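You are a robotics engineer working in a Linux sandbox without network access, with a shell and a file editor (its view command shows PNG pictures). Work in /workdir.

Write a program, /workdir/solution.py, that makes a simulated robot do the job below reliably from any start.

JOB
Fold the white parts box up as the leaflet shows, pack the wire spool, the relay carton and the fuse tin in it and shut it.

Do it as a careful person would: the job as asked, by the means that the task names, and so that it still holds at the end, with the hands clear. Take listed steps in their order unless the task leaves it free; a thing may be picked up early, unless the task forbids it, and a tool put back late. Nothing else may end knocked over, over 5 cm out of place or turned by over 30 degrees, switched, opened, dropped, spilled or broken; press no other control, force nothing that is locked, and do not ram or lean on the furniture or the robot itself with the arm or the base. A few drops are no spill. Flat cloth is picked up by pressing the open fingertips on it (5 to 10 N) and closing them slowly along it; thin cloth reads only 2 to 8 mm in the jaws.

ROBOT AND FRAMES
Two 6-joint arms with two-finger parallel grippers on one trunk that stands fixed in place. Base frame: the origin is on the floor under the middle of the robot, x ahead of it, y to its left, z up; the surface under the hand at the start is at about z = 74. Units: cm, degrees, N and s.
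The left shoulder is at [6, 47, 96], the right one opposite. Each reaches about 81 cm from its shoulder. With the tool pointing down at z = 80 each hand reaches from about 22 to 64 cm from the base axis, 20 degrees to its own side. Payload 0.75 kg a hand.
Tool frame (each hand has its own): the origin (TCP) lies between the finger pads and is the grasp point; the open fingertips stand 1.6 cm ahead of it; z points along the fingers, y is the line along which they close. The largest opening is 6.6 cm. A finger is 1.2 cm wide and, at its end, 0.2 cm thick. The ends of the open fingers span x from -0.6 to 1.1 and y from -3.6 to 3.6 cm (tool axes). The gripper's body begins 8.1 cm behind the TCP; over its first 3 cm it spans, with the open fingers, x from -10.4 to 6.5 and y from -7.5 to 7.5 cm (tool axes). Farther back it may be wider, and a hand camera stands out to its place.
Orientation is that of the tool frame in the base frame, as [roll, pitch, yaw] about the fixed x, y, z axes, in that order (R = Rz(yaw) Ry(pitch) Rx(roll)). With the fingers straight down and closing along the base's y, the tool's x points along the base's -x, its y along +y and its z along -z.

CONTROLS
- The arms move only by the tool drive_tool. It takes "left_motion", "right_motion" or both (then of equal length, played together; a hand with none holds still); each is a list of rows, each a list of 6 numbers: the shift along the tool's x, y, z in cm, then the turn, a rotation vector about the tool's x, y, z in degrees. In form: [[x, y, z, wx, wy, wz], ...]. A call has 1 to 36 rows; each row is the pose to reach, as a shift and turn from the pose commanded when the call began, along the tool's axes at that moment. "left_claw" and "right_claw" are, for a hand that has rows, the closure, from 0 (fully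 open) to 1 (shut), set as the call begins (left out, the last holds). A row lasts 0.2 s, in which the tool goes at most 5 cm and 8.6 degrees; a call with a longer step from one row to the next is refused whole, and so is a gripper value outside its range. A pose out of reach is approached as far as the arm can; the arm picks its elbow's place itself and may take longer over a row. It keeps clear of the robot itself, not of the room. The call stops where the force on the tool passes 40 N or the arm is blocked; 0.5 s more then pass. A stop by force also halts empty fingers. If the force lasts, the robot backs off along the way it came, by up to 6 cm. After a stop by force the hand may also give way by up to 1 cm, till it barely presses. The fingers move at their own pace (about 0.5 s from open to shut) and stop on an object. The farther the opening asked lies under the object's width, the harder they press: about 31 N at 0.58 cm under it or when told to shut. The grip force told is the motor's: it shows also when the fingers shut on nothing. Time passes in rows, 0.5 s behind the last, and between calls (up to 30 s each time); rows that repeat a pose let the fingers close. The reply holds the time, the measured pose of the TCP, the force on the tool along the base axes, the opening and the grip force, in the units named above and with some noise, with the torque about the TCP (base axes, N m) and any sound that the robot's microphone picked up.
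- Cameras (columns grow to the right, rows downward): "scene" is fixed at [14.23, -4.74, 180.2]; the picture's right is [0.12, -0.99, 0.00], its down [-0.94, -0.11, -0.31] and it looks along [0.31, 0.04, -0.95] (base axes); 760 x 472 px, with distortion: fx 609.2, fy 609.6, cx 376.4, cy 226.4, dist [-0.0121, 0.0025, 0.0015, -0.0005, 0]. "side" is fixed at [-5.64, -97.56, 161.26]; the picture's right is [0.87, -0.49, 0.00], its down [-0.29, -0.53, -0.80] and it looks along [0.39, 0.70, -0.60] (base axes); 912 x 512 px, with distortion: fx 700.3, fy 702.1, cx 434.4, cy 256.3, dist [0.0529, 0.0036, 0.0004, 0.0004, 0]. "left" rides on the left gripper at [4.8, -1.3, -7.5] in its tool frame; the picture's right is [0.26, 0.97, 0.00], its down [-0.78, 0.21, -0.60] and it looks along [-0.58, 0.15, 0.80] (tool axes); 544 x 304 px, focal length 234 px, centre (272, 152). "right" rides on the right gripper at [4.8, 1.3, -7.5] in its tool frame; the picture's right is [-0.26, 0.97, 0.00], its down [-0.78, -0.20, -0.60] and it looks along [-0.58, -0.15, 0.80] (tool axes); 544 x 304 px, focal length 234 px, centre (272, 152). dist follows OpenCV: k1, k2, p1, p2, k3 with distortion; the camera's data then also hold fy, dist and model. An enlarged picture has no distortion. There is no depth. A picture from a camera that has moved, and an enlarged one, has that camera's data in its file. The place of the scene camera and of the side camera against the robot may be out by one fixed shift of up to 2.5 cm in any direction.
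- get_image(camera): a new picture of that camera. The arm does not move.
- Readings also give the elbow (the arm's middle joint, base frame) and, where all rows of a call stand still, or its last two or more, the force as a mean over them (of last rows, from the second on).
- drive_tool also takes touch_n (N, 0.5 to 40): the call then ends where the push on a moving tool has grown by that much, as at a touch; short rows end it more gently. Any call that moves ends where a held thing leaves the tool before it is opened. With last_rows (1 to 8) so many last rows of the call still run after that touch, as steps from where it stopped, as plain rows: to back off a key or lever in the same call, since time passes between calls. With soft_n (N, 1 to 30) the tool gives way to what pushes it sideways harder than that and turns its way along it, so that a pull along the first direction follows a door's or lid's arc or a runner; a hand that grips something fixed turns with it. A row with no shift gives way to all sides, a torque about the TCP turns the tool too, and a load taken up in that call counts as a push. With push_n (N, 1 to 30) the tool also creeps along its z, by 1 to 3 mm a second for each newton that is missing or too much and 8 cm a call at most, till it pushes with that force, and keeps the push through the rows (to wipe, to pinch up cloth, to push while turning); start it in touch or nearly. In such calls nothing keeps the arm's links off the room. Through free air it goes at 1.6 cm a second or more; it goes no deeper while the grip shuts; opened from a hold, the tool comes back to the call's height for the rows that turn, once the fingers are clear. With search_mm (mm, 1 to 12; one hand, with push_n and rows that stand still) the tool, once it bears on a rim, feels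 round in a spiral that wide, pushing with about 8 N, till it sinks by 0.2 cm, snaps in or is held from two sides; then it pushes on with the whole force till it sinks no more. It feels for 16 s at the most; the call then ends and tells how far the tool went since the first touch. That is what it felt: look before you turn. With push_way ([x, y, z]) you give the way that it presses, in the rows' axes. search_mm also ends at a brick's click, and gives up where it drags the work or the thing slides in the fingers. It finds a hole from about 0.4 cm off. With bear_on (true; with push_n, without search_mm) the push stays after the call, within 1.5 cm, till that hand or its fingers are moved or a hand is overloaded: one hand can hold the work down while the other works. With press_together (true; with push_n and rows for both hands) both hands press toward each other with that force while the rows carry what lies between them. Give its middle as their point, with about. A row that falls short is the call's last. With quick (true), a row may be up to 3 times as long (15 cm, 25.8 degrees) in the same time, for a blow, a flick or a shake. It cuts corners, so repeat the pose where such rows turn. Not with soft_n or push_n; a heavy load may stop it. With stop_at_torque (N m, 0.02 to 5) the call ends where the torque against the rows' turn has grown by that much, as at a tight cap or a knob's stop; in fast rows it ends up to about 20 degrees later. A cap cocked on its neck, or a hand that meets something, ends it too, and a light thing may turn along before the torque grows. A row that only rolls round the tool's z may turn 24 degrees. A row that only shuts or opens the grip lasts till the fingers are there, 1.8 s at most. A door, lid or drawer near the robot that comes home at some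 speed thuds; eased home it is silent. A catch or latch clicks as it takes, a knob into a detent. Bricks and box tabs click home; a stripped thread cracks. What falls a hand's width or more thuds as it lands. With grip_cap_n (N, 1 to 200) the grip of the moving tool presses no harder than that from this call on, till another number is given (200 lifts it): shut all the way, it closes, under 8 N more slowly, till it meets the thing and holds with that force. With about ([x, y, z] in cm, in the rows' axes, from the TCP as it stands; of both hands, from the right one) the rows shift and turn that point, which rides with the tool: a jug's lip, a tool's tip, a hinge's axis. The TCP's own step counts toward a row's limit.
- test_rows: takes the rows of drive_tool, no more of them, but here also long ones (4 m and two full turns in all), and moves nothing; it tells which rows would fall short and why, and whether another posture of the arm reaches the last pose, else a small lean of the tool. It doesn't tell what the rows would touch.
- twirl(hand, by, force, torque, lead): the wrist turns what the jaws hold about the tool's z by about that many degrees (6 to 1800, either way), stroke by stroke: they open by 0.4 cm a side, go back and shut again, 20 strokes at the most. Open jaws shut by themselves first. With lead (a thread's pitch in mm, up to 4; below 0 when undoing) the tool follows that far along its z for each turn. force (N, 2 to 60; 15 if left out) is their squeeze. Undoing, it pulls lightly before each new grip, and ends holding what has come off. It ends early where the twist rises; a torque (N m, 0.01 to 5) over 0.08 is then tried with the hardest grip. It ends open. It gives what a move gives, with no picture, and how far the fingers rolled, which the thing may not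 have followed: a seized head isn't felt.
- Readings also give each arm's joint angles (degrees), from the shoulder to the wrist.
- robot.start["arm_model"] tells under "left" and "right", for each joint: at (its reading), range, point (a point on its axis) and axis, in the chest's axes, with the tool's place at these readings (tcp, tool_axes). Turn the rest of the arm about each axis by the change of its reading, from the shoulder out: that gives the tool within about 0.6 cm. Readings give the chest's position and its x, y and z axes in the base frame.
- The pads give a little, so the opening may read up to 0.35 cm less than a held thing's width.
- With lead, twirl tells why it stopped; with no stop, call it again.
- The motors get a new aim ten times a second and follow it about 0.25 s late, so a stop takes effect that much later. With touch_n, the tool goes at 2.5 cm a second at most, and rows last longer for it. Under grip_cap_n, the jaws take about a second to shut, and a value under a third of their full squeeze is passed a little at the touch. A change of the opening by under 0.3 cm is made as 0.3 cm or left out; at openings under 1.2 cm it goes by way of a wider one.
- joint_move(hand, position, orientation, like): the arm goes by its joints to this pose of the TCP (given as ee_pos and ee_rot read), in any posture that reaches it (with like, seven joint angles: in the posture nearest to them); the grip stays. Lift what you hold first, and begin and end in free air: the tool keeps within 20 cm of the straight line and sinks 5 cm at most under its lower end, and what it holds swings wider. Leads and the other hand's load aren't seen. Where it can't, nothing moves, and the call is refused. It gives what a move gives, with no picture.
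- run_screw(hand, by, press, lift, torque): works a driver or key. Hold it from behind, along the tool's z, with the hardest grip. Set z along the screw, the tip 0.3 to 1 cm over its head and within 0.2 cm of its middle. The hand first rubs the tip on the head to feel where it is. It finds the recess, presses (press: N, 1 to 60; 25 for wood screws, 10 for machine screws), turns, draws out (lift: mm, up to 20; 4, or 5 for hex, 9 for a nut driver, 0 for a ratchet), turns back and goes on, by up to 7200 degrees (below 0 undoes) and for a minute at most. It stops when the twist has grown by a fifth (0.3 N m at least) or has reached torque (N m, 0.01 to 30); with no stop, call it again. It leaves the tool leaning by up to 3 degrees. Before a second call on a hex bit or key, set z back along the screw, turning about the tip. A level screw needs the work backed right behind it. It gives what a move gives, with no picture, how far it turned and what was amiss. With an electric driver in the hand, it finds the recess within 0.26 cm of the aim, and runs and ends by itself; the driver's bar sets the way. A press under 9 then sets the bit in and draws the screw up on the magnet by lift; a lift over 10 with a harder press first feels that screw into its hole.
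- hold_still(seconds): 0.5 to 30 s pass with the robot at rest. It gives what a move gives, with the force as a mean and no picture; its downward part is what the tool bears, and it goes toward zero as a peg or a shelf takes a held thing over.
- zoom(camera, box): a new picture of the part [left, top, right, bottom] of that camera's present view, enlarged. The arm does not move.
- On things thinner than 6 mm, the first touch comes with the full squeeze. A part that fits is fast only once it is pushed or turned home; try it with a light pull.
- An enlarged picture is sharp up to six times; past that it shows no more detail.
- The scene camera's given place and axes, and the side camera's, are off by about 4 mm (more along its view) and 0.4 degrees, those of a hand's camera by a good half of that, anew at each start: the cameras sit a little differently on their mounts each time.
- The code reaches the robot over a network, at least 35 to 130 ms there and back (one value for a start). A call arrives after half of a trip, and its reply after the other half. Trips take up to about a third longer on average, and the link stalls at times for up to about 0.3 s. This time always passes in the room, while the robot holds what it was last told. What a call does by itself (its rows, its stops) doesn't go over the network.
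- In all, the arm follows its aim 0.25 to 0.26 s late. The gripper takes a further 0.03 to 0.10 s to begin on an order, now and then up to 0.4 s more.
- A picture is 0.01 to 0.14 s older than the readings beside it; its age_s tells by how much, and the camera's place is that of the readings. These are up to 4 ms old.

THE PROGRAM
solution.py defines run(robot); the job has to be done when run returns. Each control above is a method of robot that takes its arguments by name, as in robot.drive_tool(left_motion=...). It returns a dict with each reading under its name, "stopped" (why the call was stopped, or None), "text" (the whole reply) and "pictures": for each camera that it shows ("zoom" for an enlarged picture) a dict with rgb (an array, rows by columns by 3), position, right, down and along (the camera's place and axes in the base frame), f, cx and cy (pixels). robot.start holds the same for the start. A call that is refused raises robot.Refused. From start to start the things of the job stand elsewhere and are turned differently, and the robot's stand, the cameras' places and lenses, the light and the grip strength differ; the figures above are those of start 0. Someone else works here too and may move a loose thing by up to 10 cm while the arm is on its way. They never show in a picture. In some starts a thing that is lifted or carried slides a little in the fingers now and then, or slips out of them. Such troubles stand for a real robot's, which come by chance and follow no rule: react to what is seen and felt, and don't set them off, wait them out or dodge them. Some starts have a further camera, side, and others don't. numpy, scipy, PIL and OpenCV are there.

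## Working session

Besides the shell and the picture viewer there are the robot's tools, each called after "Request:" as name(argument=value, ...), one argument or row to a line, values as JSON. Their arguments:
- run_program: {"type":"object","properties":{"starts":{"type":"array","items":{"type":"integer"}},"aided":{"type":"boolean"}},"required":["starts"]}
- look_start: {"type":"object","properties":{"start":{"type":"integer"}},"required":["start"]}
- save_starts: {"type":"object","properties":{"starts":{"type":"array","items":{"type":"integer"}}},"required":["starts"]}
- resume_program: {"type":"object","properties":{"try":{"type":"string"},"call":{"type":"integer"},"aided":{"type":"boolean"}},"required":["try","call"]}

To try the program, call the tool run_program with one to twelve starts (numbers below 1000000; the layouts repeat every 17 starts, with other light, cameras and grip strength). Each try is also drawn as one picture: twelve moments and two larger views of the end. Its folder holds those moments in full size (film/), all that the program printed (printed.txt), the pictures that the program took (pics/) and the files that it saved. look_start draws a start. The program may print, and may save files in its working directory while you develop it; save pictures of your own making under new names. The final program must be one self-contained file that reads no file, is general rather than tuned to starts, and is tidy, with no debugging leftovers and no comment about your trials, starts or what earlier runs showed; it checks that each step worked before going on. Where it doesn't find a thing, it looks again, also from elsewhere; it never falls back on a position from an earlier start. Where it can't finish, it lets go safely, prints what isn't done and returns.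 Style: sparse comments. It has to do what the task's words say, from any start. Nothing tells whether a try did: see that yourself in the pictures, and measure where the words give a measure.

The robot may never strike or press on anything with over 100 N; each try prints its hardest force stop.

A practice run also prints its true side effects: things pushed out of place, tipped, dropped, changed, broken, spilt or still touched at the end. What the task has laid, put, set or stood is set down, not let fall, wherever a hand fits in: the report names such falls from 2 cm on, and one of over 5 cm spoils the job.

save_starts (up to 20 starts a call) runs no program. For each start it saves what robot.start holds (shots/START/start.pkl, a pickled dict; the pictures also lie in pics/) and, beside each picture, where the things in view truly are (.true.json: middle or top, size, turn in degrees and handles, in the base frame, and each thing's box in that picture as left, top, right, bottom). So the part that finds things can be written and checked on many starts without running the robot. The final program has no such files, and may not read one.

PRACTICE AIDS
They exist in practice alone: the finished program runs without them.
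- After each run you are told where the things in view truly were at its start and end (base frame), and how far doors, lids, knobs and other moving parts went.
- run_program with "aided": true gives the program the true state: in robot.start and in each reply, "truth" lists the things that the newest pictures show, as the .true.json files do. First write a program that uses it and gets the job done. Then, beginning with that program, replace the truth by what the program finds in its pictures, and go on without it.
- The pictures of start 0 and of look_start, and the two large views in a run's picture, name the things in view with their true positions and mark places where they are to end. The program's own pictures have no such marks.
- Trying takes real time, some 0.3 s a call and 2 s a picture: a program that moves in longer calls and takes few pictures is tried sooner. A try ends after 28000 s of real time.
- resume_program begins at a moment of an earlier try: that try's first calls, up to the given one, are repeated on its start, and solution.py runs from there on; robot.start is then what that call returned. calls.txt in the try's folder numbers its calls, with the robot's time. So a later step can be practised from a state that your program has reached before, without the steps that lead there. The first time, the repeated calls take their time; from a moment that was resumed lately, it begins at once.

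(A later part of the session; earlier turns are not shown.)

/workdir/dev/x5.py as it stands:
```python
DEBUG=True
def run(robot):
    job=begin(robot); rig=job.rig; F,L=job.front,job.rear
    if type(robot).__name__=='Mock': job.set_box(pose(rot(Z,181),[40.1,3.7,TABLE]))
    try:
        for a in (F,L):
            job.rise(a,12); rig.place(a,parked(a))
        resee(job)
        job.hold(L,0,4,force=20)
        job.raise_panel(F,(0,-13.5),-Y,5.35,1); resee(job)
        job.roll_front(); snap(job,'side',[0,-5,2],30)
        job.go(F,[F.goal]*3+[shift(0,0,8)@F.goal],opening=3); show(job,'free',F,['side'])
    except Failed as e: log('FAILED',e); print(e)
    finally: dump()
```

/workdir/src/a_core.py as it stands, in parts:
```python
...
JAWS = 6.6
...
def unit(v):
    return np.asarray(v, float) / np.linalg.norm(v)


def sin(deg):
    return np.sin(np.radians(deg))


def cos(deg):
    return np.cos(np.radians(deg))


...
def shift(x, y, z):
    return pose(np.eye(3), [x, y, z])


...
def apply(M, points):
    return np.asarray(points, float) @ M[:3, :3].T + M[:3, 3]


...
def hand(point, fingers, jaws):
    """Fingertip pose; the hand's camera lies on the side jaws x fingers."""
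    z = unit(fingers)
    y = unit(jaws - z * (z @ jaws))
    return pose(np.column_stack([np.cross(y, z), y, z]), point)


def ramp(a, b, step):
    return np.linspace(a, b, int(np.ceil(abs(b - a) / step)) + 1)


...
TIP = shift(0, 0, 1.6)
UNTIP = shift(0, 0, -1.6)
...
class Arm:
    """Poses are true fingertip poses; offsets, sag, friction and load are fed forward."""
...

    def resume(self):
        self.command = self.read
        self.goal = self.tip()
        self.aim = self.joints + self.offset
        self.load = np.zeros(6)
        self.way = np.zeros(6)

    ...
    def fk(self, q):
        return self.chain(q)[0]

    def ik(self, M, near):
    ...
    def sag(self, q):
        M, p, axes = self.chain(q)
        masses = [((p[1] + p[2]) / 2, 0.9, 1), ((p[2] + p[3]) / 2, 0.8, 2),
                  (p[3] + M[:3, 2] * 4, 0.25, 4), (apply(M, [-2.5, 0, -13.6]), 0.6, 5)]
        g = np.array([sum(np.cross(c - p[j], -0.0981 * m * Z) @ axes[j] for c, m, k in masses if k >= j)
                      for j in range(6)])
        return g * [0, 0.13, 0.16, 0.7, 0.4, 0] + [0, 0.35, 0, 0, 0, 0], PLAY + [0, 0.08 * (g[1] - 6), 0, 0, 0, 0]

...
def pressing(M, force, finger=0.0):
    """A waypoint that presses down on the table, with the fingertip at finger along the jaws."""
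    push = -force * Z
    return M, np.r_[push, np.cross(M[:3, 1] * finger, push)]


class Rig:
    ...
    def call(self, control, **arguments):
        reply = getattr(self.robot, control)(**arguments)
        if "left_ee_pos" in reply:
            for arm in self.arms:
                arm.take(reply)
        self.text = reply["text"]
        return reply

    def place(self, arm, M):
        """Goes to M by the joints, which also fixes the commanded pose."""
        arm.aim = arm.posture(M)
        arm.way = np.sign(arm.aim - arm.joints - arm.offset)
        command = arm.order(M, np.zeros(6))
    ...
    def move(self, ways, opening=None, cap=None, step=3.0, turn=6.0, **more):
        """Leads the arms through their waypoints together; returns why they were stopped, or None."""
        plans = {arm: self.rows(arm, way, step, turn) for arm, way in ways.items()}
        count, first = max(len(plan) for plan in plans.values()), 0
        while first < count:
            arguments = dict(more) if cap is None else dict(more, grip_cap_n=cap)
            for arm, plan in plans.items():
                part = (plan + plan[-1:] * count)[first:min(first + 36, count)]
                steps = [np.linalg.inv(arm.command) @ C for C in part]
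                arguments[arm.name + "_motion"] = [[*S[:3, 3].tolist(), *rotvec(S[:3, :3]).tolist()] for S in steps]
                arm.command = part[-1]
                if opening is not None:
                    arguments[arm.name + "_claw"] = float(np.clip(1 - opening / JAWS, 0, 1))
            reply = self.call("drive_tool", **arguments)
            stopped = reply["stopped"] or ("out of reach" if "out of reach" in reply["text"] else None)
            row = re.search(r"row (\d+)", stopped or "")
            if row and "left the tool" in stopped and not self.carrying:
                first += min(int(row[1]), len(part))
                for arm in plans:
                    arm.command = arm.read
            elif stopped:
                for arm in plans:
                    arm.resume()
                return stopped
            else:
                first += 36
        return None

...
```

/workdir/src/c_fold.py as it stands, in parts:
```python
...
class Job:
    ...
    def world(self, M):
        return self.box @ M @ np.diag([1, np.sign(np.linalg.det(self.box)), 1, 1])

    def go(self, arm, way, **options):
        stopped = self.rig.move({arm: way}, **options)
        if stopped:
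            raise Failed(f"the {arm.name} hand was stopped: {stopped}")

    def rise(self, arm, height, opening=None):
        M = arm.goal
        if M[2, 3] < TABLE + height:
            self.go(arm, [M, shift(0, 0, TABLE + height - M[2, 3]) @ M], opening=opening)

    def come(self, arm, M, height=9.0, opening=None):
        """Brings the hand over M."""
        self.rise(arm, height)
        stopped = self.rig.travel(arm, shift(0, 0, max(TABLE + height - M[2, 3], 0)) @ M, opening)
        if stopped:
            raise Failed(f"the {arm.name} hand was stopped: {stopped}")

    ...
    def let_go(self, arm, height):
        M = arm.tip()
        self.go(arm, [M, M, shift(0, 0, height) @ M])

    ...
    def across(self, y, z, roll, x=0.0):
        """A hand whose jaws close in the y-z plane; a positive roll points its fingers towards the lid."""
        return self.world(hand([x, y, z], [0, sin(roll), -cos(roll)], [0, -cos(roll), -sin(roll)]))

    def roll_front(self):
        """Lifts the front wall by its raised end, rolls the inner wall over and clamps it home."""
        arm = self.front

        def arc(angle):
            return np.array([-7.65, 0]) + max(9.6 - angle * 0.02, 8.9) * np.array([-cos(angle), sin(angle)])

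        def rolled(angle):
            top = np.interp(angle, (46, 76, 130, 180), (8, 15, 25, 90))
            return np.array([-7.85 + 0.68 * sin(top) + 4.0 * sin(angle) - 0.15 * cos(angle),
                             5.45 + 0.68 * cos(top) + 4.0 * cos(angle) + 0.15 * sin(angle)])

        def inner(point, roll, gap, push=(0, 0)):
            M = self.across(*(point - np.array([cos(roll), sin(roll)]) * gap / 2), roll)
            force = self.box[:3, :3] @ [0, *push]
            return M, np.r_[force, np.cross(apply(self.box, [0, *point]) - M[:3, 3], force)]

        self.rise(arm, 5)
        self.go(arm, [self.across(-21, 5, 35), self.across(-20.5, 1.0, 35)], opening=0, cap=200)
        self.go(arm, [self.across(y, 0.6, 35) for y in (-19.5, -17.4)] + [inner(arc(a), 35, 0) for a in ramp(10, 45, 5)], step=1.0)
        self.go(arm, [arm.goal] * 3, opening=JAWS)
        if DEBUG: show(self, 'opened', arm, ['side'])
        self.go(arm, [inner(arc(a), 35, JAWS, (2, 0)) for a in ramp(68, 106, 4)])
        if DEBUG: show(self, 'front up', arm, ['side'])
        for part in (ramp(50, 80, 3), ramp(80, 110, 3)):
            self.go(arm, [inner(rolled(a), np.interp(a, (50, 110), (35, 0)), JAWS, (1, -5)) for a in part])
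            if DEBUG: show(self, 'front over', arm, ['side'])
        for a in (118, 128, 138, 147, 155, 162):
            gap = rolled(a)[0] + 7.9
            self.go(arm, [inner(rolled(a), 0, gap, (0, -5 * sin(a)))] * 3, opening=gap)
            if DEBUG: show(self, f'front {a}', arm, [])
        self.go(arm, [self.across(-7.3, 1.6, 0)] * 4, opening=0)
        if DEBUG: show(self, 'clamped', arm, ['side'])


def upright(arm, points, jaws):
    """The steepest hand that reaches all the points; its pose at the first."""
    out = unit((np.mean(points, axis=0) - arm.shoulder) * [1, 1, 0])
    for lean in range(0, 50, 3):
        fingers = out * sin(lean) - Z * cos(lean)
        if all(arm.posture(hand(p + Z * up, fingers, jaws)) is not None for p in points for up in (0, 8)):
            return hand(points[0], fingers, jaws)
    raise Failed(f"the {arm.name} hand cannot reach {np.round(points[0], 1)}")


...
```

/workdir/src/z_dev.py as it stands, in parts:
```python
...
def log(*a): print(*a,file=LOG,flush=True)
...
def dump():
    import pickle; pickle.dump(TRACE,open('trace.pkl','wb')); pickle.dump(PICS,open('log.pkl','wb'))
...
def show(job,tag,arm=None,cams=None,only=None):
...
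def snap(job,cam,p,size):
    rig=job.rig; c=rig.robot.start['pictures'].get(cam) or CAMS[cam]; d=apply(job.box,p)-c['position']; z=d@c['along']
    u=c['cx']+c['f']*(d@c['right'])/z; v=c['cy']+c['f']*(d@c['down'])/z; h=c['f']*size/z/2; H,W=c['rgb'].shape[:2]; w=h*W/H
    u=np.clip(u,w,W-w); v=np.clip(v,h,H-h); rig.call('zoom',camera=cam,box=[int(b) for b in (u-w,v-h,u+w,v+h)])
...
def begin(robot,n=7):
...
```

View /workdir/v/m.png

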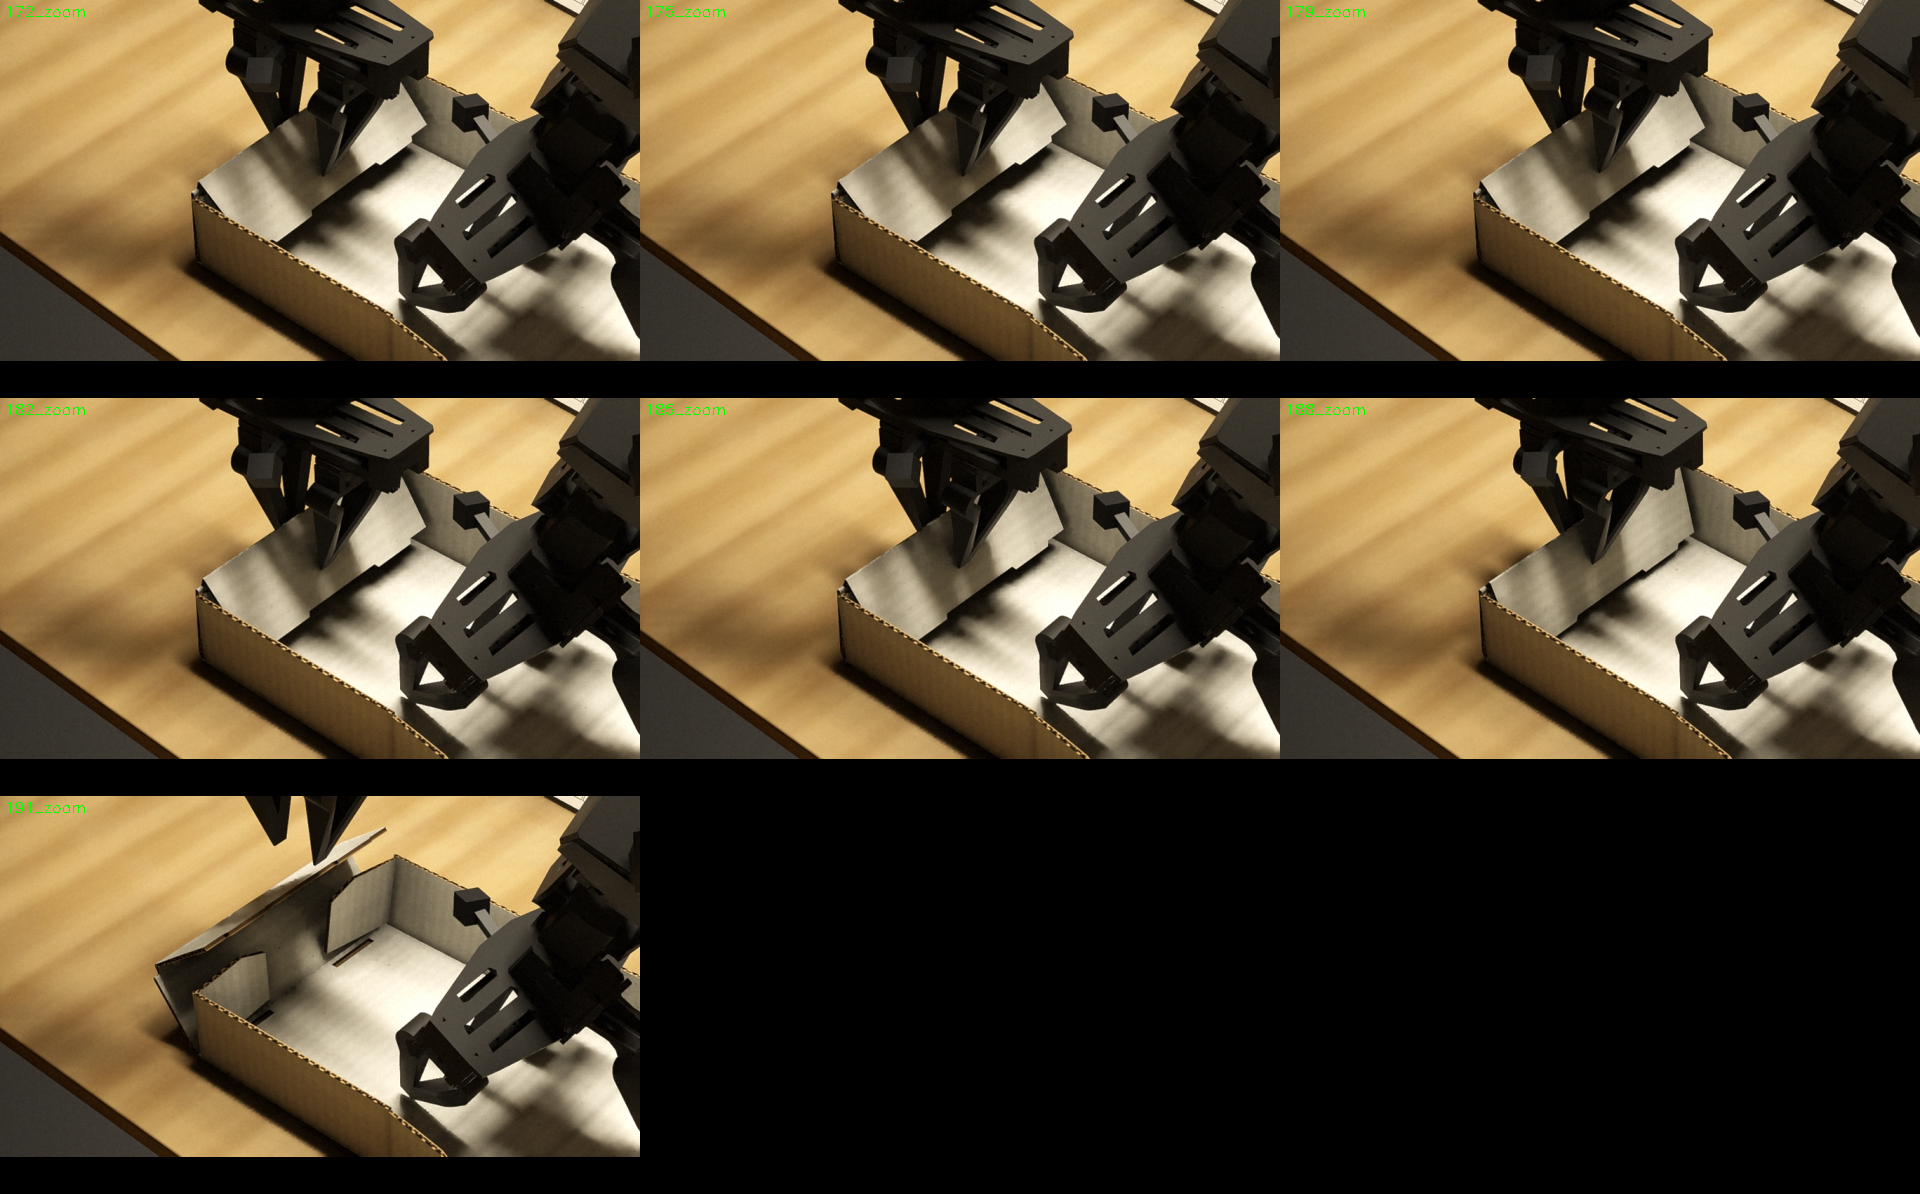

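```bash
cd /workdir; cat > dev/x6.py <<'E'
DEBUG=True
def run(robot):
    job=begin(robot); rig=job.rig; F,L=job.front,job.rear; arm=F; self=job
    try:
        for gap,z in ((3.2,2.8),(2.6,2.0),(2.0,1.4),(1.4,1.0),(0,0.8)):
            M=self.across(-7.85+max(gap,0.95)/2,z,0)
            self.go(arm, [pressing(M,10)] * 6, opening=gap, cap=6)
            show(self, f'front {gap}', arm, ['side'],['fw','wt','iw','Rs','Ls']); snap(job,'side',[0,-6,3],22)
        self.go(arm, [M] * 6, opening=0,cap=200)
        show(self, 'clamped', arm, ['side'],['fw','wt','iw','Rs','Ls']); snap(job,'side',[0,-6,3],22)
        job.go(F,[F.goal]*3,opening=1.6); show(job,'free',F,['side']); snap(job,'side',[0,-6,3],22)
    except Failed as e: log('FAILED',e); print(e)
    finally: dump()
E
dev/mk x6.py
```

```text
(no output)
```

Request:
resume_program(
  try="039_start7",
  call=133,
  aided=true,
)

```text
start 7: the program ran to its end; ended at 338 s after 23 calls; force stops 0; side effects: parcel is still touched; parcel front is still touched; parcel inner is still touched; picture: runs/041_start7/film.png
truly, at the start (base frame, cm): white parts box middle [46.0, -1.4, 74.1], turned 172.0 degrees; wire spool middle [38.2, 43.4, 74.9], turned 162.0 degrees; white parts box inside top [45.9, -1.6, 74.3], turned 172.0 degrees; relay carton middle [58.8, -34.5, 74.9], turned 71.0 degrees; fuse tin middle [65.6, -20.0, 74.8], turned 46.0 degrees; white parts box right front ear middle [36.2, 10.3, 74.1], turned to -0.0 degrees (shut 90.0, open 0.0); white parts box right lid wing middle [32.9, -20.2, 74.1], turned to 0.0 degrees (shut 90.0, open 0.0); white parts box lid middle [43.1, -21.4, 74.1], turned to 0.0 degrees (shut 90.0, open 0.0); white parts box right side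 middle [34.8, 0.2, 74.1], turned to -0.0 degrees (shut 90.0, open 0.0); white parts box lid flap middle [41.8, -30.6, 74.1], turned to 0.0 degrees (shut 90.0, open 0.0); white parts box wall top middle [47.9, 11.7, 74.1], turned to -0.0 degrees (shut 90.0, open 0.0); white parts box front wall middle [47.4, 8.8, 74.1], turned to -0.0 degrees (shut 90.0, open 0.0); white parts box right back ear middle [33.3, -10.0, 74.1], turned to 0.0 degrees (shut 90.0, open 0.0); white parts box inner wall middle [48.3, 14.7, 74.1], turned to -0.0 degrees (shut 90.0, open 0.0); white parts box back wall middle [44.5, -11.7, 74.1], turned to -0.0 degrees (shut 90.0, open 0.0); white parts box left lid wing middle [53.2, -23.1, 74.1], turned to 0.0 degrees (shut 90.0, open 0.0)
truly, at the end (base frame, cm): white parts box middle [40.0, 3.5, 74.4], turned -179.0 degrees; wire spool middle [38.2, 43.4, 74.9], turned 162.0 degrees; white parts box inside top [40.0, 3.3, 74.5], turned -179.0 degrees; relay carton middle [58.8, -34.5, 74.9], turned 71.0 degrees; fuse tin middle [65.6, -20.0, 74.8], turned 46.0 degrees; white parts box inner wall middle [39.9, 10.0, 77.7], turned to 121.9 degrees (shut 90.0, open 0.0); white parts box front wall middle [39.9, 11.0, 77.2], turned to 90.4 degrees (shut 90.0, open 0.0); white parts box wall top middle [39.9, 10.7, 80.1], turned to 48.1 degrees (shut 90.0, open 0.0); white parts box back wall middle [40.2, -6.9, 74.1], turned to 1.6 degrees (shut 90.0, open 0.0); white parts box right front ear middle [34.1, 10.6, 77.3], turned to 89.9 degrees (shut 90.0, open 0.0); white parts box right side middle [31.2, 3.2, 77.0], turned to 87.7 degrees (shut 90.0, open 0.0); white parts box left side middle [48.8, 3.5, 77.0], turned to 87.7 degrees (shut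 90.0, open 0.0); white parts box left back ear middle [49.0, -6.7, 76.7], turned to -0.9 degrees (shut 90.0, open 0.0); white parts box right back ear middle [31.0, -7.0, 76.7], turned to -8.6 degrees (shut 90.0, open 0.0); white parts box lid middle [40.3, -16.7, 74.1], turned to -0.0 degrees (shut 90.0, open 0.0); white parts box right lid wing middle [30.1, -17.2, 74.2], turned to 0.2 degrees (shut 90.0, open 0.0)
truly, parts that move: white parts box right front ear turns from 90 (shut) to 0 (open) degrees: -0 at the start, -0 to 90.3 on the way, 89.9 at the end; white parts box right lid wing turns from 90 (shut) to 0 (open) degrees: 0 at the start, 0 to 0.2 on the way, 0.2 at the end; white parts box lid turns from 90 (shut) to 0 (open) degrees: 0 at the start, -0.1 to 0 on the way, -0 at the end; white parts box right side turns from 90 (shut) to 0 (open) degrees: -0 at the start, -0 to 87.7 on the way, 87.7 at the end; white parts box lid flap turns from 90 (shut) to 0 (open) degrees: 0 at the start, 0 to 0 on the way, 0 at the end; white parts box wall top turns from 90 (shut) to 0 (open) degrees: -0 at the start, -0 to 57.9 on the way, 48.1 at the end; white parts box front wall turns from 90 (shut) to 0 (open) degrees: -0 at the start, -0 to 90.5 on the way, 90.4 at the end; white parts box right back ear turns from 90 (shut) to 0 (open) degrees: 0 at the start, -8.6 to 0 on the way, -8.6 at the end
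```

```bash
cd /workdir; cat $(ls -d runs/* | tail -1)/out.txt | cut -c1-220; tail -3 $(ls -d runs/* | tail -1)/calls.txt; python3 dev/mont.py 41 3 640 1.0 zoom
```

```text
4 front 3.2: 39.7,3.3,-178.0 fw=90 iw=122 Ls=85 Rs=86 wt=12 | [-0.1 -6.2  3.4] err [-0.09  0.09  0.6 ] r [ 0.  0. -0.] F [ 1. -2.  8.] op 3.16
7 front 2.6: 39.7,3.3,-178.0 fw=90 iw=126 Ls=86 Rs=86 wt=18 | [-0.1 -6.3  2.8] err [-0.14  0.24  0.76] r [ 1.  1. -0.] F [0. 0. 8.] op 2.81
10 front 2.0: 39.7,3.3,-178.0 fw=90 iw=126 Ls=86 Rs=86 wt=26 | [-0.2 -6.5  2.2] err [-0.18  0.39  0.78] r [ 1.  1. -0.] F [1. 0. 6.] op 2.61
13 front 1.4: 39.7,3.3,-178.0 fw=90 iw=124 Ls=87 Rs=87 wt=35 | [-0.2 -6.6  1.7] err [-0.17  0.54  0.7 ] r [ 1.  1. -0.] F [-2.  3.  7.] op 2.26
16 front 0: 39.7,3.4,-178.0 fw=90 iw=123 Ls=87 Rs=87 wt=41 | [-0.1 -6.8  1.4] err [-0.13  0.54  0.63] r [ 1.  1. -0.] F [-1.  3.  5.] op 1.95
19 clamped: 39.9,3.2,-179.0 tilt 1 fw=90 iw=122 Ls=88 Rs=88 wt=58 | [-0.4 -7.2  1.6] err [-0.37  0.19  0.78] r [ 1.  1. -0.] F [ 0. -1. -6.] op 0.82
22 free: 40.0,3.5,-179.0 tilt 2 bw=2 fw=90 iw=122 Lbe=-1 Ls=88 Rbe=-9 Rfe=90 Rs=88 wt=48 | [-0.6 -7.1  2. ] err [-0.62  0.31  1.24] r [ 1.  1. -0.] F [ 1. -2. -3.] op 1.48
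154 337.8 s drive_tool
155 337.9 s get_image
156 338.1 s zoom
```

```bash
cd /workdir; python3 - <<'E'
import pickle,numpy as np
np.set_printoptions(precision=2,suppress=True,linewidth=200)
for r in ('039','040','041'):
    T=pickle.load(open(f'runs/{r}_start7/trace.pkl','rb'))
    print(r)
    for i,(c,s) in enumerate(T):
        if c=='drive_tool' and (r!='039' or i>27):
            a=s['left']; print(i+1,'cmd',a['cmd'][:3,3],'read',a['read'][:3,3],'d',a['read'][:3,3]-a['cmd'][:3,3],'F',a['force'],'load',a['load'][:3])
E
grep -n -i "stop" dev/e*.py | head -20
```

```text
039
30 cmd [39.31 10.42 81.92] read [39.44 11.09 81.51] d [ 0.13  0.67 -0.41] F [-2.   1.5  3.6] load [ 0.03 -1.   -5.  ]
32 cmd [39.42 10.05 81.04] read [39.49 10.68 80.63] d [ 0.07  0.63 -0.41] F [-1.   3.2  4. ] load [ 0.03 -1.   -5.  ]
34 cmd [39.6   9.09 80.56] read [39.5   9.54 80.16] d [-0.1   0.45 -0.4 ] F [-2.4  2.5  2.6] load [ 0.    0.   -4.41]
35 cmd [39.45  9.7  79.57] read [39.49  9.52 79.65] d [ 0.04 -0.18  0.08] F [ 1.  -0.8  4.8] load [ 0.    0.   -3.94]
36 cmd [39.6   9.95 79.05] read [39.44  9.59 79.4 ] d [-0.16 -0.36  0.35] F [-1.2  0.6  0.5] load [ 0.    0.   -3.35]
040
4 cmd [39.51  9.86 79.18] read [39.45  9.62 79.36] d [-0.06 -0.24  0.18] F [-0.2  0.7  1.9] load [ 0.    0.   -3.35]
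7 cmd [39.58  9.95 78.74] read [39.52  9.79 79.36] d [-0.06 -0.16  0.62] F [-1.3  2.5 -0.4] load [ 0.    0.   -2.72]
8 cmd [39.58  9.95 78.74] read [39.57  9.76 79.36] d [-0.01 -0.19  0.62] F [-2.1  2.7  5.9] load [ 0.    0.   -2.72]
11 cmd [39.6  10.11 78.43] read [39.74  9.73 79.29] d [ 0.14 -0.38  0.86] F [-1.4  0.7  8. ] load [ 0.    0.   -2.11]
14 cmd [39.62 10.27 78.2 ] read [39.82  9.79 79.24] d [ 0.2  -0.48  1.04] F [-1.2  1.5  9.8] load [ 0.    0.   -1.55]
17 cmd [39.99 10.27 79.33] read [39.82 10.05 79.22] d [-0.17 -0.22 -0.11] F [ 1.9 -1.3  2.6] load [0. 0. 0.]
20 cmd [40.06 10.21 87.79] read [39.69 10.4  86.7 ] d [-0.37  0.19 -1.09] F [-0.2 -0.6 -1. ] load [0. 0. 0.]
041
3 cmd [39.25 10.08 78.05] read [39.48  9.59 79.24] d [ 0.23 -0.49  1.19] F [-0.8  1.6  7.7] load [  0.   0. -10.]
6 cmd [39.23 10.38 77.26] read [39.52  9.75 78.59] d [ 0.29 -0.63  1.33] F [-0.1 -0.3  7.9] load [  0.   0. -10.]
9 cmd [39.22 10.68 76.67] read [39.55  9.9  78.01] d [ 0.33 -0.78  1.34] F [-0.6 -0.5  6.4] load [  0.   0. -10.]
12 cmd [39.2  10.98 76.28] read [39.54 10.05 77.53] d [ 0.34 -0.93  1.25] F [ 1.7 -2.8  6.7] load [  0.   0. -10.]
15 cmd [39.27 11.12 76.36] read [39.49 10.27 77.26] d [ 0.22 -0.85  0.9 ] F [ 1.6 -3.2  5.2] load [  0.   0. -10.]
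18 cmd [40.42  9.87 78.97] read [39.72 10.62 77.41] d [-0.7   0.75 -1.56] F [-0.2  1.3 -5.5] load [0. 0. 0.]
21 cmd [40.42  9.87 78.97] read [39.97 10.52 77.87] d [-0.45  0.65 -1.1 ] F [-0.9  2.4 -2.5] load [0. 0. 0.]
```

```bash
cd /workdir; cat > dev/tr.py <<'E'
import pickle,numpy as np,sys,glob
exec(open('/workdir/src/a_core.py').read())
np.set_printoptions(precision=2,suppress=True,linewidth=200)
st=pickle.load(open('/workdir/shots/7/start.pkl','rb'))
T=pickle.load(open(glob.glob(f'/workdir/runs/{int(sys.argv[1]):03d}_*')[0]+'/trace.pkl','rb')); h=sys.argv[2]; A=Arm(h,st); last=None
for i,(c,s) in enumerate(T):
    a=s[h]
    if c in('drive_tool','joint_move') and (last is None or np.abs(last-a['cmd']).max()>1e-6) and np.abs(a['load']).max()<0.01:
        qc=A.ik(a['cmd']@TIP,a['joints']); sag,play=A.sag(a['aim'])
        print(i+1,'q',a['joints'].round(0),'q-qc',(a['joints']-qc)[[1,2,4]],'sag',sag[[1,2,4]],'way',a['way'][[1,2,4]].round(1),'err',(a['joints']+a['offset']-a['aim'])[[1,2,4]],'dz',(A.fk(a['joints']+a['offset'])-a['goal'])[2,3].round(2))
    last=a['cmd']
E
python3 dev/tr.py 38 left; python3 dev/tr.py 40 left;  python3 dev/tr.py 41 left
```

```text
4 q [ 22. -12. 115.  -1.  77.  24.] q-qc [1.07 0.07 0.07] sag [0.83 0.59 0.05] way [-1.  1.  1.] err [-0.16 -0.04  0.16] dz 0.1
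5 q [ 50.  24. 101.  -0.  55.   2.] q-qc [0.21 1.27 0.11] sag [1.24 0.5  0.06] way [ 1. -1. -1.] err [-0.38  0.28 -0.1 ] dz 0.16
9 q [ 51.  26. 105.   0.  51.   3.] q-qc [ 1.63  0.98 -0.17] sag [1.22 0.47 0.06] way [-1. -1.  1.] err [-0.08 -0.08 -0.03] dz 0.09
13 q [ 51.  21. 103.   0.  57.   3.] q-qc [ 1.54  1.01 -0.11] sag [1.2  0.5  0.06] way [-1. -1.  1.] err [-0.13 -0.09  0.03] dz 0.13
14 q [ 42.  42.  66.   5.  72. -48.] q-qc [ 0.24  1.5  -0.37] sag [1.48 0.58 0.04] way [ 1. -1.  1.] err [-0.29  0.33 -0.22] dz 0.11
20 q [ 42.  49.  71.   3.  58. -48.] q-qc [ 0.21  1.46 -0.53] sag [1.49 0.53 0.05] way [ 1. -1.  1.] err [-0.21  0.21 -0.3 ] dz 0.1
26 q [ 43.  49.  71.   3.  58. -47.] q-qc [ 0.66  0.8  -0.04] sag [1.49 0.53 0.05] way [ 1. -1.  1.] err [ 0.24 -0.46  0.19] dz -0.02
31 q [ 46.  34.  83.   3.  61. -42.] q-qc [2.01 0.86 0.12] sag [1.37 0.55 0.05] way [-1. -1.  1.] err [ 0.17 -0.41  0.34] dz 0.05
34 q [ 52.  21. 106.  -1.  53.   2.] q-qc [ 1.57  0.18 -0.07] sag [1.19 0.49 0.06] way [-1.  1. -1.] err [ 0.04 -0.08 -0.15] dz 0.01
39 q [46. 33. 91. -1. 56. -5.] q-qc [ 1.94  0.91 -0.02] sag [1.34 0.51 0.06] way [-1. -1.  1.] err [ 0.15 -0.29  0.26] dz 0.01
43 q [46. 29. 89. -1. 62. -5.] q-qc [1.77 0.88 0.28] sag [1.32 0.54 0.06] way [-1. -1.  1.] err [ 0.   -0.35  0.56] dz 0.16
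44 q [ 60.  24.  99.  -1.  52. -26.] q-qc [1.73 0.14 0.02] sag [1.24 0.52 0.07] way [-1.  1. -1.] err [ 0.09 -0.12 -0.01] dz -0.02
50 q [ 58.  34. 100.   3.  43. -30.] q-qc [1.83 0.05 0.28] sag [1.3  0.44 0.06] way [-1.  1. -1.] err [ 0.07 -0.08  0.26] dz -0.03
56 q [ 59.  35. 100.   3.  43. -30.] q-qc [ 1.88 -0.24  0.66] sag [1.3  0.44 0.06] way [-1.  1. -1.] err [ 0.12 -0.37  0.65] dz 0.04
61 q [ 53.  29.  91.   2.  57. -34.] q-qc [1.83 0.95 0.07] sag [1.32 0.53 0.06] way [-1. -1.  1.] err [ 0.04 -0.23  0.35] dz 0.07
65 q [ 54.  29.  91.   2.  58. -34.] q-qc [ 1.83  1.13 -0.03] sag [1.31 0.54 0.06] way [-1. -1.  1.] err [ 0.04 -0.05  0.26] dz -0.01
66 q [ 53.  22. 103.  -1.  56. 137.] q-qc [ 1.66  0.05 -0.08] sag [ 1.17  0.46 -0.05] way [-1.  1. -1.] err [ 0.46 -0.73  0.09] dz -0.02
67 q [ 53.  21. 103.  -1.  56. 147.] q-qc [ 1.57  0.08 -0.03] sag [ 1.17  0.46 -0.05] way [-1.  1. -1.] err [ 0.01 -0.07  0.07] dz 0.02
68 q [ 53.  27. 106.  -1.  47. 148.] q-qc [ 0.58 -0.27  0.26] sag [ 1.19  0.41 -0.05] way [ 1.  1. -1.] err [ 0.21 -0.34  0.33] dz -0.03
69 q [ 53.  28. 105.  -0.  48. 146.] q-qc [ 0.63  0.61 -0.12] sag [ 1.2   0.41 -0.05] way [ 1. -1.  1.] err [ 0.26 -0.42  0.25] dz -0.03
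71 q [56. 37. 88. -1. 56.  2.] q-qc [ 0.55  0.87 -0.11] sag [1.37 0.51 0.06] way [ 1. -1.  1.] err [ 0.12 -0.26  0.15] dz 0.01
74 q [52. 34. 92. -1. 53. 56.] q-qc [ 1.84  0.13 -0.3 ] sag [1.33 0.48 0.03] way [-1.  1. -1.] err [ 0.02 -0.01 -0.31] dz -0.01
75 q [52. 29. 90. -1. 61. 56.] q-qc [1.95 0.6  0.02] sag [1.31 0.52 0.03] way [-1. -1.  1.] err [ 0.16 -0.54  0.3 ] dz 0.12
77 q [52. 29. 90. -1. 62. 56.] q-qc [1.95 0.7  0.05] sag [1.31 0.53 0.03] way [-1. -1.  1.] err [ 0.17 -0.45  0.33] dz 0.07
78 q [ 37.  42.  66.  -1.  72. -49.] q-qc [ 0.45  1.27 -0.37] sag [1.47 0.57 0.04] way [ 1. -1.  1.] err [-0.02  0.08 -0.09] dz -0.02
79 q [ 37.  48.  67.  -1.  66. -49.] q-qc [0.52 0.18 0.05] sag [1.5  0.55 0.04] way [ 1.  1. -1.] err [ 0.05 -0.06  0.07] dz -0.01
80 q [ 37.  47.  69.  -0.  65. -49.] q-qc [ 2.11  0.25 -0.08] sag [1.49 0.55 0.04] way [-1.  1. -1.] err [ 0.04  0.01 -0.07] dz -0.04
82 q [ 44.  53.  56.  -1.  71. 105.] q-qc [ 0.29  1.57 -0.69] sag [ 1.54  0.55 -0.01] way [ 1. -1.  1.] err [-0.2   0.36 -0.33] dz 0.02
85 q [43. 46. 69. -1. 65. 47.] q-qc [2.14 0.02 0.25] sag [1.49 0.55 0.04] way [-1.  1. -1.] err [ 0.07 -0.22  0.26] dz 0.04
86 q [43. 42. 67. -1. 71. 47.] q-qc [2.17 0.85 0.11] sag [1.47 0.57 0.04] way [-1. -1.  1.] err [ 0.13 -0.37  0.42] dz 0.07
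17 q [48. 40. 81. -0. 56. 51.] q-qc [ 0.33 -0.39  0.31] sag [1.42 0.5  0.04] way [-1.  1. -1.] err [-1.85 -0.42  0.12] dz 1.79
20 q [48. 33. 79. -0. 67. 51.] q-qc [ 0.84  0.73 -0.38] sag [1.39 0.55 0.04] way [-1. -1.  1.] err [-1.29 -0.3  -0.27] dz 1.27
18 q [47. 42. 82. -0. 55. 51.] q-qc [1.35 0.83 0.22] sag [1.42 0.5  0.04] way [-1. -1. -1.] err [-0.83 -0.15  0.03] dz 0.78
```

```bash
cd /workdir; python3 - <<'E'
s=open('src/a_core.py').read()
s=s.replace("""    def resume(self):
        self.command = self.read
""","""    def stay(self):
        \"\"\"After a stop the robot holds the arm where it is.\"\"\"
        self.command = self.fk(self.joints - self.sag(self.joints)[0]) @ UNTIP

    def resume(self):
        self.stay()
""").replace("arm.command = arm.read","arm.stay()")
open('src/a_core.py','w').write(s)
E
cat > dev/x6.py <<'E'
DEBUG=True
def run(robot):
    job=begin(robot); rig=job.rig; F,L=job.front,job.rear; arm=F; self=job; O=['fw','wt','iw','Rs','Ls']
    try:
        for gap,z in ((3.2,3.2),(2.6,2.6),(2.0,2.0),(1.4,1.5),(0,1.0)):
            M=self.across(-7.85+max(gap,0.95)/2,z,0)
            self.go(arm, [pressing(M,12)] * 6, opening=gap, cap=12)
            show(self, f'front {gap}', arm, ['side'],O)
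        for cap,force in ((10,20),(14,26)):
            self.go(arm, [M] * 4, opening=1.8); show(self, f'open', arm, ['side'],O)
            U=self.across(-7.35,3.2,0)
            self.go(arm, [U] * 3, opening=1.8)
            self.go(arm, [U] * 7, opening=0,cap=cap); show(self, f'upper', arm, ['side'],O)
            self.go(arm, [pressing(U,force/2),pressing(U,force),pressing(M,force),pressing(M,force)],step=0.3); show(self, f'wiped', arm, ['side'],O); snap(job,'side',[0,-6,3],22)
        job.go(F,[M]*3,opening=2.5); show(job,'free',F,['side']); snap(job,'side',[0,-6,3],22)
    except Failed as e: log('FAILED',e); print(e)
    finally: dump()
E
dev/mk x6.py
```

```text
(no output)
```

Request:
resume_program(
  try="039_start7",
  call=133,
  aided=true,
)

```text
start 7: the program ran to its end; ended at 352 s after 31 calls; force stops 0; side effects: parcel is still touched; parcel front is still touched; parcel inner is still touched; picture: runs/042_start7/film.png
truly, at the start (base frame, cm): white parts box middle [46.0, -1.4, 74.1], turned 172.0 degrees; wire spool middle [38.2, 43.4, 74.9], turned 162.0 degrees; white parts box inside top [45.9, -1.6, 74.3], turned 172.0 degrees; relay carton middle [58.8, -34.5, 74.9], turned 71.0 degrees; fuse tin middle [65.6, -20.0, 74.8], turned 46.0 degrees; white parts box right front ear middle [36.2, 10.3, 74.1], turned to -0.0 degrees (shut 90.0, open 0.0); white parts box right lid wing middle [32.9, -20.2, 74.1], turned to 0.0 degrees (shut 90.0, open 0.0); white parts box lid middle [43.1, -21.4, 74.1], turned to 0.0 degrees (shut 90.0, open 0.0); white parts box right side middle [34.8, 0.2, 74.1], turned to -0.0 degrees (shut 90.0, open 0.0); white parts box lid flap middle [41.8, -30.6, 74.1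], turned to 0.0 degrees (shut 90.0, open 0.0); white parts box wall top middle [47.9, 11.7, 74.1], turned to -0.0 degrees (shut 90.0, open 0.0); white parts box front wall middle [47.4, 8.8, 74.1], turned to -0.0 degrees (shut 90.0, open 0.0); white parts box right back ear middle [33.3, -10.0, 74.1], turned to 0.0 degrees (shut 90.0, open 0.0); white parts box inner wall middle [48.3, 14.7, 74.1], turned to -0.0 degrees (shut 90.0, open 0.0); white parts box back wall middle [44.5, -11.7, 74.1], turned to -0.0 degrees (shut 90.0, open 0.0); white parts box left lid wing middle [53.2, -23.1, 74.1], turned to 0.0 degrees (shut 90.0, open 0.0)
truly, at the end (base frame, cm): white parts box middle [40.0, 4.5, 74.6], turned -178.0 degrees; wire spool middle [38.2, 43.4, 74.9], turned 162.0 degrees; white parts box inside top [40.0, 4.4, 74.7], turned -178.0 degrees; relay carton middle [58.8, -34.5, 74.9], turned 71.0 degrees; fuse tin middle [65.6, -20.0, 74.8], turned 46.0 degrees; white parts box front wall middle [39.7, 12.2, 77.3], turned to 89.1 degrees (shut 90.0, open 0.0); white parts box inner wall middle [39.8, 10.8, 78.0], turned to 111.4 degrees (shut 90.0, open 0.0); white parts box wall top middle [39.7, 11.9, 80.2], turned to 48.3 degrees (shut 90.0, open 0.0); white parts box back wall middle [40.3, -5.8, 74.4], turned to 0.1 degrees (shut 90.0, open 0.0); white parts box right front ear middle [33.9, 11.6, 77.4], turned to 89.5 degrees (shut 90.0, open 0.0); white parts box left back ear middle [49.1, -5.5, 77.1], turned to -0.9 degrees (shut 90.0, open 0.0); white parts box right back ear middle [31.1, -6.0, 77.0], turned to -8.6 degrees (shut 90.0, open 0.0); white parts box right side middle [31.2, 4.2, 77.2], turned to 87.8 degrees (shut 90.0, open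 0.0); white parts box left side middle [48.7, 4.8, 77.2], turned to 87.8 degrees (shut 90.0, open 0.0); white parts box lid middle [40.6, -15.6, 74.3], turned to 0.1 degrees (shut 90.0, open 0.0); white parts box right lid wing middle [30.4, -16.2, 74.3], turned to 0.2 degrees (shut 90.0, open 0.0)
truly, parts that move: white parts box right front ear turns from 90 (shut) to 0 (open) degrees: -0 at the start, -0 to 90 on the way, 89.5 at the end; white parts box right lid wing turns from 90 (shut) to 0 (open) degrees: 0 at the start, 0 to 0.2 on the way, 0.2 at the end; white parts box lid turns from 90 (shut) to 0 (open) degrees: 0 at the start, -0.1 to 2.7 on the way, 0.1 at the end; white parts box right side turns from 90 (shut) to 0 (open) degrees: -0 at the start, -0 to 88 on the way, 87.8 at the end; white parts box lid flap turns from 90 (shut) to 0 (open) degrees: 0 at the start, 0 to 0 on the way, 0 at the end; white parts box wall top turns from 90 (shut) to 0 (open) degrees: -0 at the start, -0 to 60.4 on the way, 48.3 at the end; white parts box front wall turns from 90 (shut) to 0 (open) degrees: -0 at the start, -0 to 90.5 on the way, 89.1 at the end; white parts box right back ear turns from 90 (shut) to 0 (open) degrees: 0 at the start, -8.6 to 0 on the way, -8.6 at the end
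```

```bash
cd /workdir; cat $(ls -d runs/* | tail -1)/out.txt | cut -c1-220; tail -3 $(ls -d runs/* | tail -1)/calls.txt
```

```text
4 front 3.2: 39.7,3.4,-178.0 fw=90 iw=121 Ls=85 Rs=86 wt=23 | [ 0.1 -6.3  2.6] err [ 0.12 -0.05 -0.56] r [-0. -0.  1.] F [-3.  4.  8.] op 3.16
  !! 5 ['stopped in row 6 (left hand): the held thing left the tool; the commanded pose is now the measured one']
6 front 2.6: 39.7,3.7,-177.0 fw=90 iw=124 Ls=87 Rs=87 wt=32 | [ 0.4 -6.8  1.6] err [ 0.45 -0.3  -1.01] r [-1. -1.  0.] F [1. 1. 2.] op 2.65
  !! 7 ['stopped in row 6 (left hand): the held thing left the tool; the commanded pose is now the measured one']
8 front 2.0: 39.7,3.7,-177.0 fw=90 iw=122 Ls=87 Rs=87 wt=43 | [ 0.4 -7.1  1.1] err [ 0.41 -0.3  -0.91] r [-1. -1. -0.] F [ 1. -0. -0.] op 1.95
  !! 9 ['stopped in row 6 (left hand): the held thing left the tool; the commanded pose is now the measured one']
10 front 1.4: 39.6,3.8,-177.0 fw=90 iw=121 Ls=88 Rs=88 wt=52 | [ 0.6 -7.5  0.3] err [ 0.56 -0.36 -1.18] r [-1. -1.  0.] F [-1.  1.  0.] op 1.36
12 front 0: 39.6,3.7,-178.0 fw=90 iw=121 Ls=88 Rs=88 wt=56 | [ 0.5 -7.6  0.2] err [ 0.53 -0.27 -0.79] r [-1. -1.  0.] F [-0.  2. 13.] op 1.05
14 open: 39.8,4.1,-178.0 tilt 1 fw=90 iw=121 Ls=88 Rs=88 wt=49 | [ 0.2 -7.7  0.6] err [ 0.2  -0.3  -0.44] r [-1. -1. -0.] F [-0. -1. -4.] op 1.72
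17 upper: 40.0,4.2,-179.0 tilt 5 fw=90 iw=121 Ls=88 Rs=88 wt=56 | [-0.1 -7.9  2.8] err [-0.06 -0.6  -0.4 ] r [-1. -0.  0.] F [-1. -1.  0.] op 1.05
19 wiped: 39.6,4.5,-178.0 fw=90 iw=119 Ls=88 Rs=88 wt=60 | [ 0.4 -8.5  0.2] err [ 0.43 -1.11 -0.8 ] r [-2. -2.  0.] F [ 5. -5. 22.] op 0.86
22 open: 40.3,4.0,-179.0 tilt 1 fw=90 iw=117 Ls=88 Rs=88 wt=52 | [-0.4 -7.5  0.9] err [-0.42 -0.14 -0.08] r [0. 0. 0.] F [-3.  2. -2.] op 1.83
25 upper: 40.3,4.2,-178.0 tilt 5 fw=90 iw=120 Ls=88 Rs=88 wt=59 | [-0.4 -8.   3. ] err [-0.4  -0.62 -0.24] r [-1. -0.  0.] F [-1. -2.  1.] op 0.9
27 wiped: 39.8,4.5,-177.0 fw=90 iw=119 Ls=88 Rs=88 wt=60 | [ 0.3 -8.5  0.2] err [ 0.27 -1.08 -0.81] r [-1. -1.  0.] F [ 2. -3. 29.] op 0.86
30 free: 40.0,4.5,-178.0 tilt 1 fw=89 iw=111 Lbe=-1 Ls=88 Rbe=-9 Rfe=90 Rs=88 wt=48 | [-0.  -7.7  0.8] err [-0.03 -0.32 -0.24] r [-0. -0.  0.] F [-1.  0. -3.] op 2.54
162 351.5 s drive_tool
163 351.6 s get_image
164 351.8 s zoom
```

```bash
cd /workdir; python3 - <<'E'
import pickle,numpy as np
np.set_printoptions(precision=2,suppress=True,linewidth=200)
for r in ('039','040','042'):
    T=pickle.load(open(f'runs/{r}_start7/trace.pkl','rb'))
    print(r)
    for i,(c,s) in enumerate(T):
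        if c=='drive_tool' and (r!='039' or i>27 or i<8):
            a=s['right']; print(i+1,'read',a['read'][:3,3],'F',a['force'])
E
```

```text
039
3 read [40.23 -7.01 75.57] F [ 0.5  3.2 16.7]
5 read [39.89 -7.56 85.85] F [-0.3 -0.9 -1.6]
7 read [39.92 -0.97 84.41] F [-3.1 -2.3  0.9]
8 read [39.51 -1.23 75.62] F [ 1.9  4.  20.3]
30 read [39.52 -1.36 75.63] F [ 1.3  0.6 21.8]
32 read [39.52 -1.36 75.63] F [ 0.1  1.5 21.8]
34 read [39.52 -1.36 75.63] F [ 1.6  0.5 21.8]
35 read [39.52 -1.36 75.63] F [ 1.   0.2 21.2]
36 read [39.52 -1.37 75.67] F [-0.2 -1.7  4.3]
040
4 read [39.54 -1.36 75.68] F [-1.3 -0.1  1.3]
7 read [39.55 -1.38 75.68] F [-0.6 -0.8  0.9]
8 read [39.57 -1.39 75.68] F [-0.4 -1.5  1.2]
11 read [39.59 -1.42 75.7 ] F [-0.7 -0.5  0.1]
14 read [39.59 -1.42 75.7 ] F [-0.9 -0.6  0.1]
17 read [39.59 -1.42 75.71] F [-0.1 -0.8  0.5]
20 read [39.6  -1.38 75.77] F [0.8 0.2 0.7]
042
3 read [39.54 -1.36 75.68] F [-1.5 -0.3  0.2]
5 read [39.53 -1.34 75.69] F [-0.5  0.2  0.7]
7 read [39.53 -1.34 75.7 ] F [-0.8 -1.3  0.5]
9 read [39.54 -1.34 75.7 ] F [ 0.1 -0.1 -0.5]
11 read [39.55 -1.34 75.7 ] F [ 0.2 -0.9  1.1]
13 read [39.61 -1.38 75.71] F [-0.5 -1.2  3.5]
15 read [39.66 -1.29 76.06] F [-0.9 -2.   4.1]
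16 read [39.78 -1.32 76.11] F [-2.9 -3.   4.7]
18 read [39.78 -1.33 76.08] F [-0.2 -1.5  0.9]
21 read [39.77 -1.33 76.06] F [-1.  -0.7  0.9]
23 read [39.75 -1.31 76.07] F [-0.4 -1.   2.8]
24 read [39.83 -1.35 76.09] F [-1.4 -2.8  5.4]
26 read [39.82 -1.36 76.06] F [-0.8 -1.2  0.4]
29 read [39.78 -1.35 76.04] F [ 0.6 -0.9  1.1]
```

```bash
cd /workdir; python3 - <<'E'
s=open('src/a_core.py').read()
s=s.replace("""                for arm in plans:
                    arm.stay()
            elif stopped:
                for arm in plans:
                    arm.resume()
                return stopped
""","""                for arm in self.arms:
                    plans.setdefault(arm, [arm.command])
                    arm.stay()
                count = max(count, first + 1)
            elif stopped:
                for arm in self.arms:
                    arm.resume()
                return stopped
""").replace("""                if opening is not None:
                    arguments""","""                if opening is not None and arm in ways:
                    arguments""")
open('src/a_core.py','w').write(s)
s=open('src/c_fold.py').read()
a=s.index("    def roll_front("); b=s.index("def upright(")
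s=s[:a]+'''    def roll_front(self):
        """Lifts the front wall by its raised end, rolls the inner wall over and clamps the two together."""
        arm, x = self.front, -4.5

        def arc(angle):
            return np.array([-7.65, 0]) + max(9.6 - angle * 0.02, 8.9) * np.array([-cos(angle), sin(angle)])

        def rolled(angle):
            return np.array([-7.68 + 4.0 * sin(angle) - 0.15 * cos(angle), 6.1 + 4.0 * cos(angle) + 0.15 * sin(angle)])

        def inner(point, roll, gap, push=(0, 0)):
            M = self.across(*(point - np.array([cos(roll), sin(roll)]) * gap / 2), roll, x)
            force = self.box[:3, :3] @ [0, *push]
            return M, np.r_[force, np.cross(apply(self.box, [x, *point]) - M[:3, 3], force)]

        self.rise(arm, 5)
        self.go(arm, [self.across(-21.5, 5, 35, x), self.across(-21, 1.0, 35, x)], opening=0, cap=200)
        self.go(arm, [self.across(y, 0.6, 35, x) for y in (-19.5, -17.4)] + [inner(arc(a), 35, 0) for a in ramp(10, 45, 5)], step=1.0)
        self.go(arm, [arm.goal] * 3, opening=JAWS)
        self.go(arm, [inner(arc(a), 35, JAWS, (2, 0)) for a in ramp(68, 106, 4)])
        if DEBUG: show(self, 'front up', arm, ['side'])
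        self.go(arm, [inner(rolled(a), np.interp(a, (50, 110), (35, 0)), JAWS, (1, -5)) for a in ramp(50, 110, 3)])
        if DEBUG: show(self, 'front over', arm, ['side'])
        self.go(arm, [inner(rolled(a), 0, 4.3, (0, -5)) for a in (114, 118, 122, 126)], opening=4.3)
        if DEBUG: show(self, 'front 126', arm, ['side'])
        way = [self.across(np.interp(t, (0, 1), (-6.4, -7.35)), np.interp(t, (0, 1), (3.4, 1.3)), 0, x) for t in ramp(0, 1, 0.1)]
        self.go(arm, [pressing(M, 4) for M in way], opening=0, cap=12)
        if DEBUG: show(self, 'wiped', arm, ['side'])
        self.go(arm, [pressing(way[-1], 3)] * 4, opening=0, cap=200)
        if DEBUG: show(self, 'clamped', arm, ['side'])

    def press_front(self):
        """Presses the rolled edge down with the underside of the fingers, so that the tabs go home."""
        arm = self.rear
        fingers = unit([-0.3, -1, -1])
        M = self.world(hand(np.array([4.5, -7.3, 6.0]) + 0.7 * fingers + [0, -0.39, 0.39], fingers, -X))
        self.let_go(arm, 9)
        self.come(arm, M, 9, 0)
        if DEBUG: show(self, 'above', arm, ['side'])
        self.go(self.front, [(self.front.goal, self.front.load)] * 4, opening=0, cap=10)
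        self.go(arm, [shift(0, 0, 1) @ M, M], step=1.0)
        for f in (8, 16, 24, 30):
            self.go(arm, [pressing(M, f)] * 2)
            if DEBUG: show(self, f'press {f}', arm, ['side'])


'''+s[b:]
open('src/c_fold.py','w').write(s)
s=open('dev/x5.py').read()
s=s.replace("""job.roll_front(); snap(job,'side',[0,-5,2],30)
        job.go(F,[F.goal]*3+[shift(0,0,8)@F.goal],opening=3); show(job,'free',F,['side'])""","""job.roll_front(); job.press_front(); snap(job,'side',[0,-5,2],30)
        job.go(F,[F.goal]*3,opening=3); show(job,'F open',F,['side']); job.let_go(L,3); show(job,'L up',L,['side']); snap(job,'side',[0,-5,2],30)""")
open('dev/x5.py','w').write(s)
E
dev/mk x5.py 7
```

```text
calls 52 time 75 {'table': {3: -2.4, 4: -2.4, 5: -2.4, 6: -2.4, 7: -2.4, 9: -2.4, 10: -2.4, 11: -2.4, 12: -2.4, 13: -2.4, 15: -2.4, 16: -2.4, 18: -2.4, 19: -2.4, 20: -2.4, 21: -2.4, 22: -2.4, 24: -2.4, 26: -2.4, 28: -2.4, 30: -2.4, 32: -3.2}, 'hands': {34: -0.2, 36: -0.2, 37: -0.3}}
```

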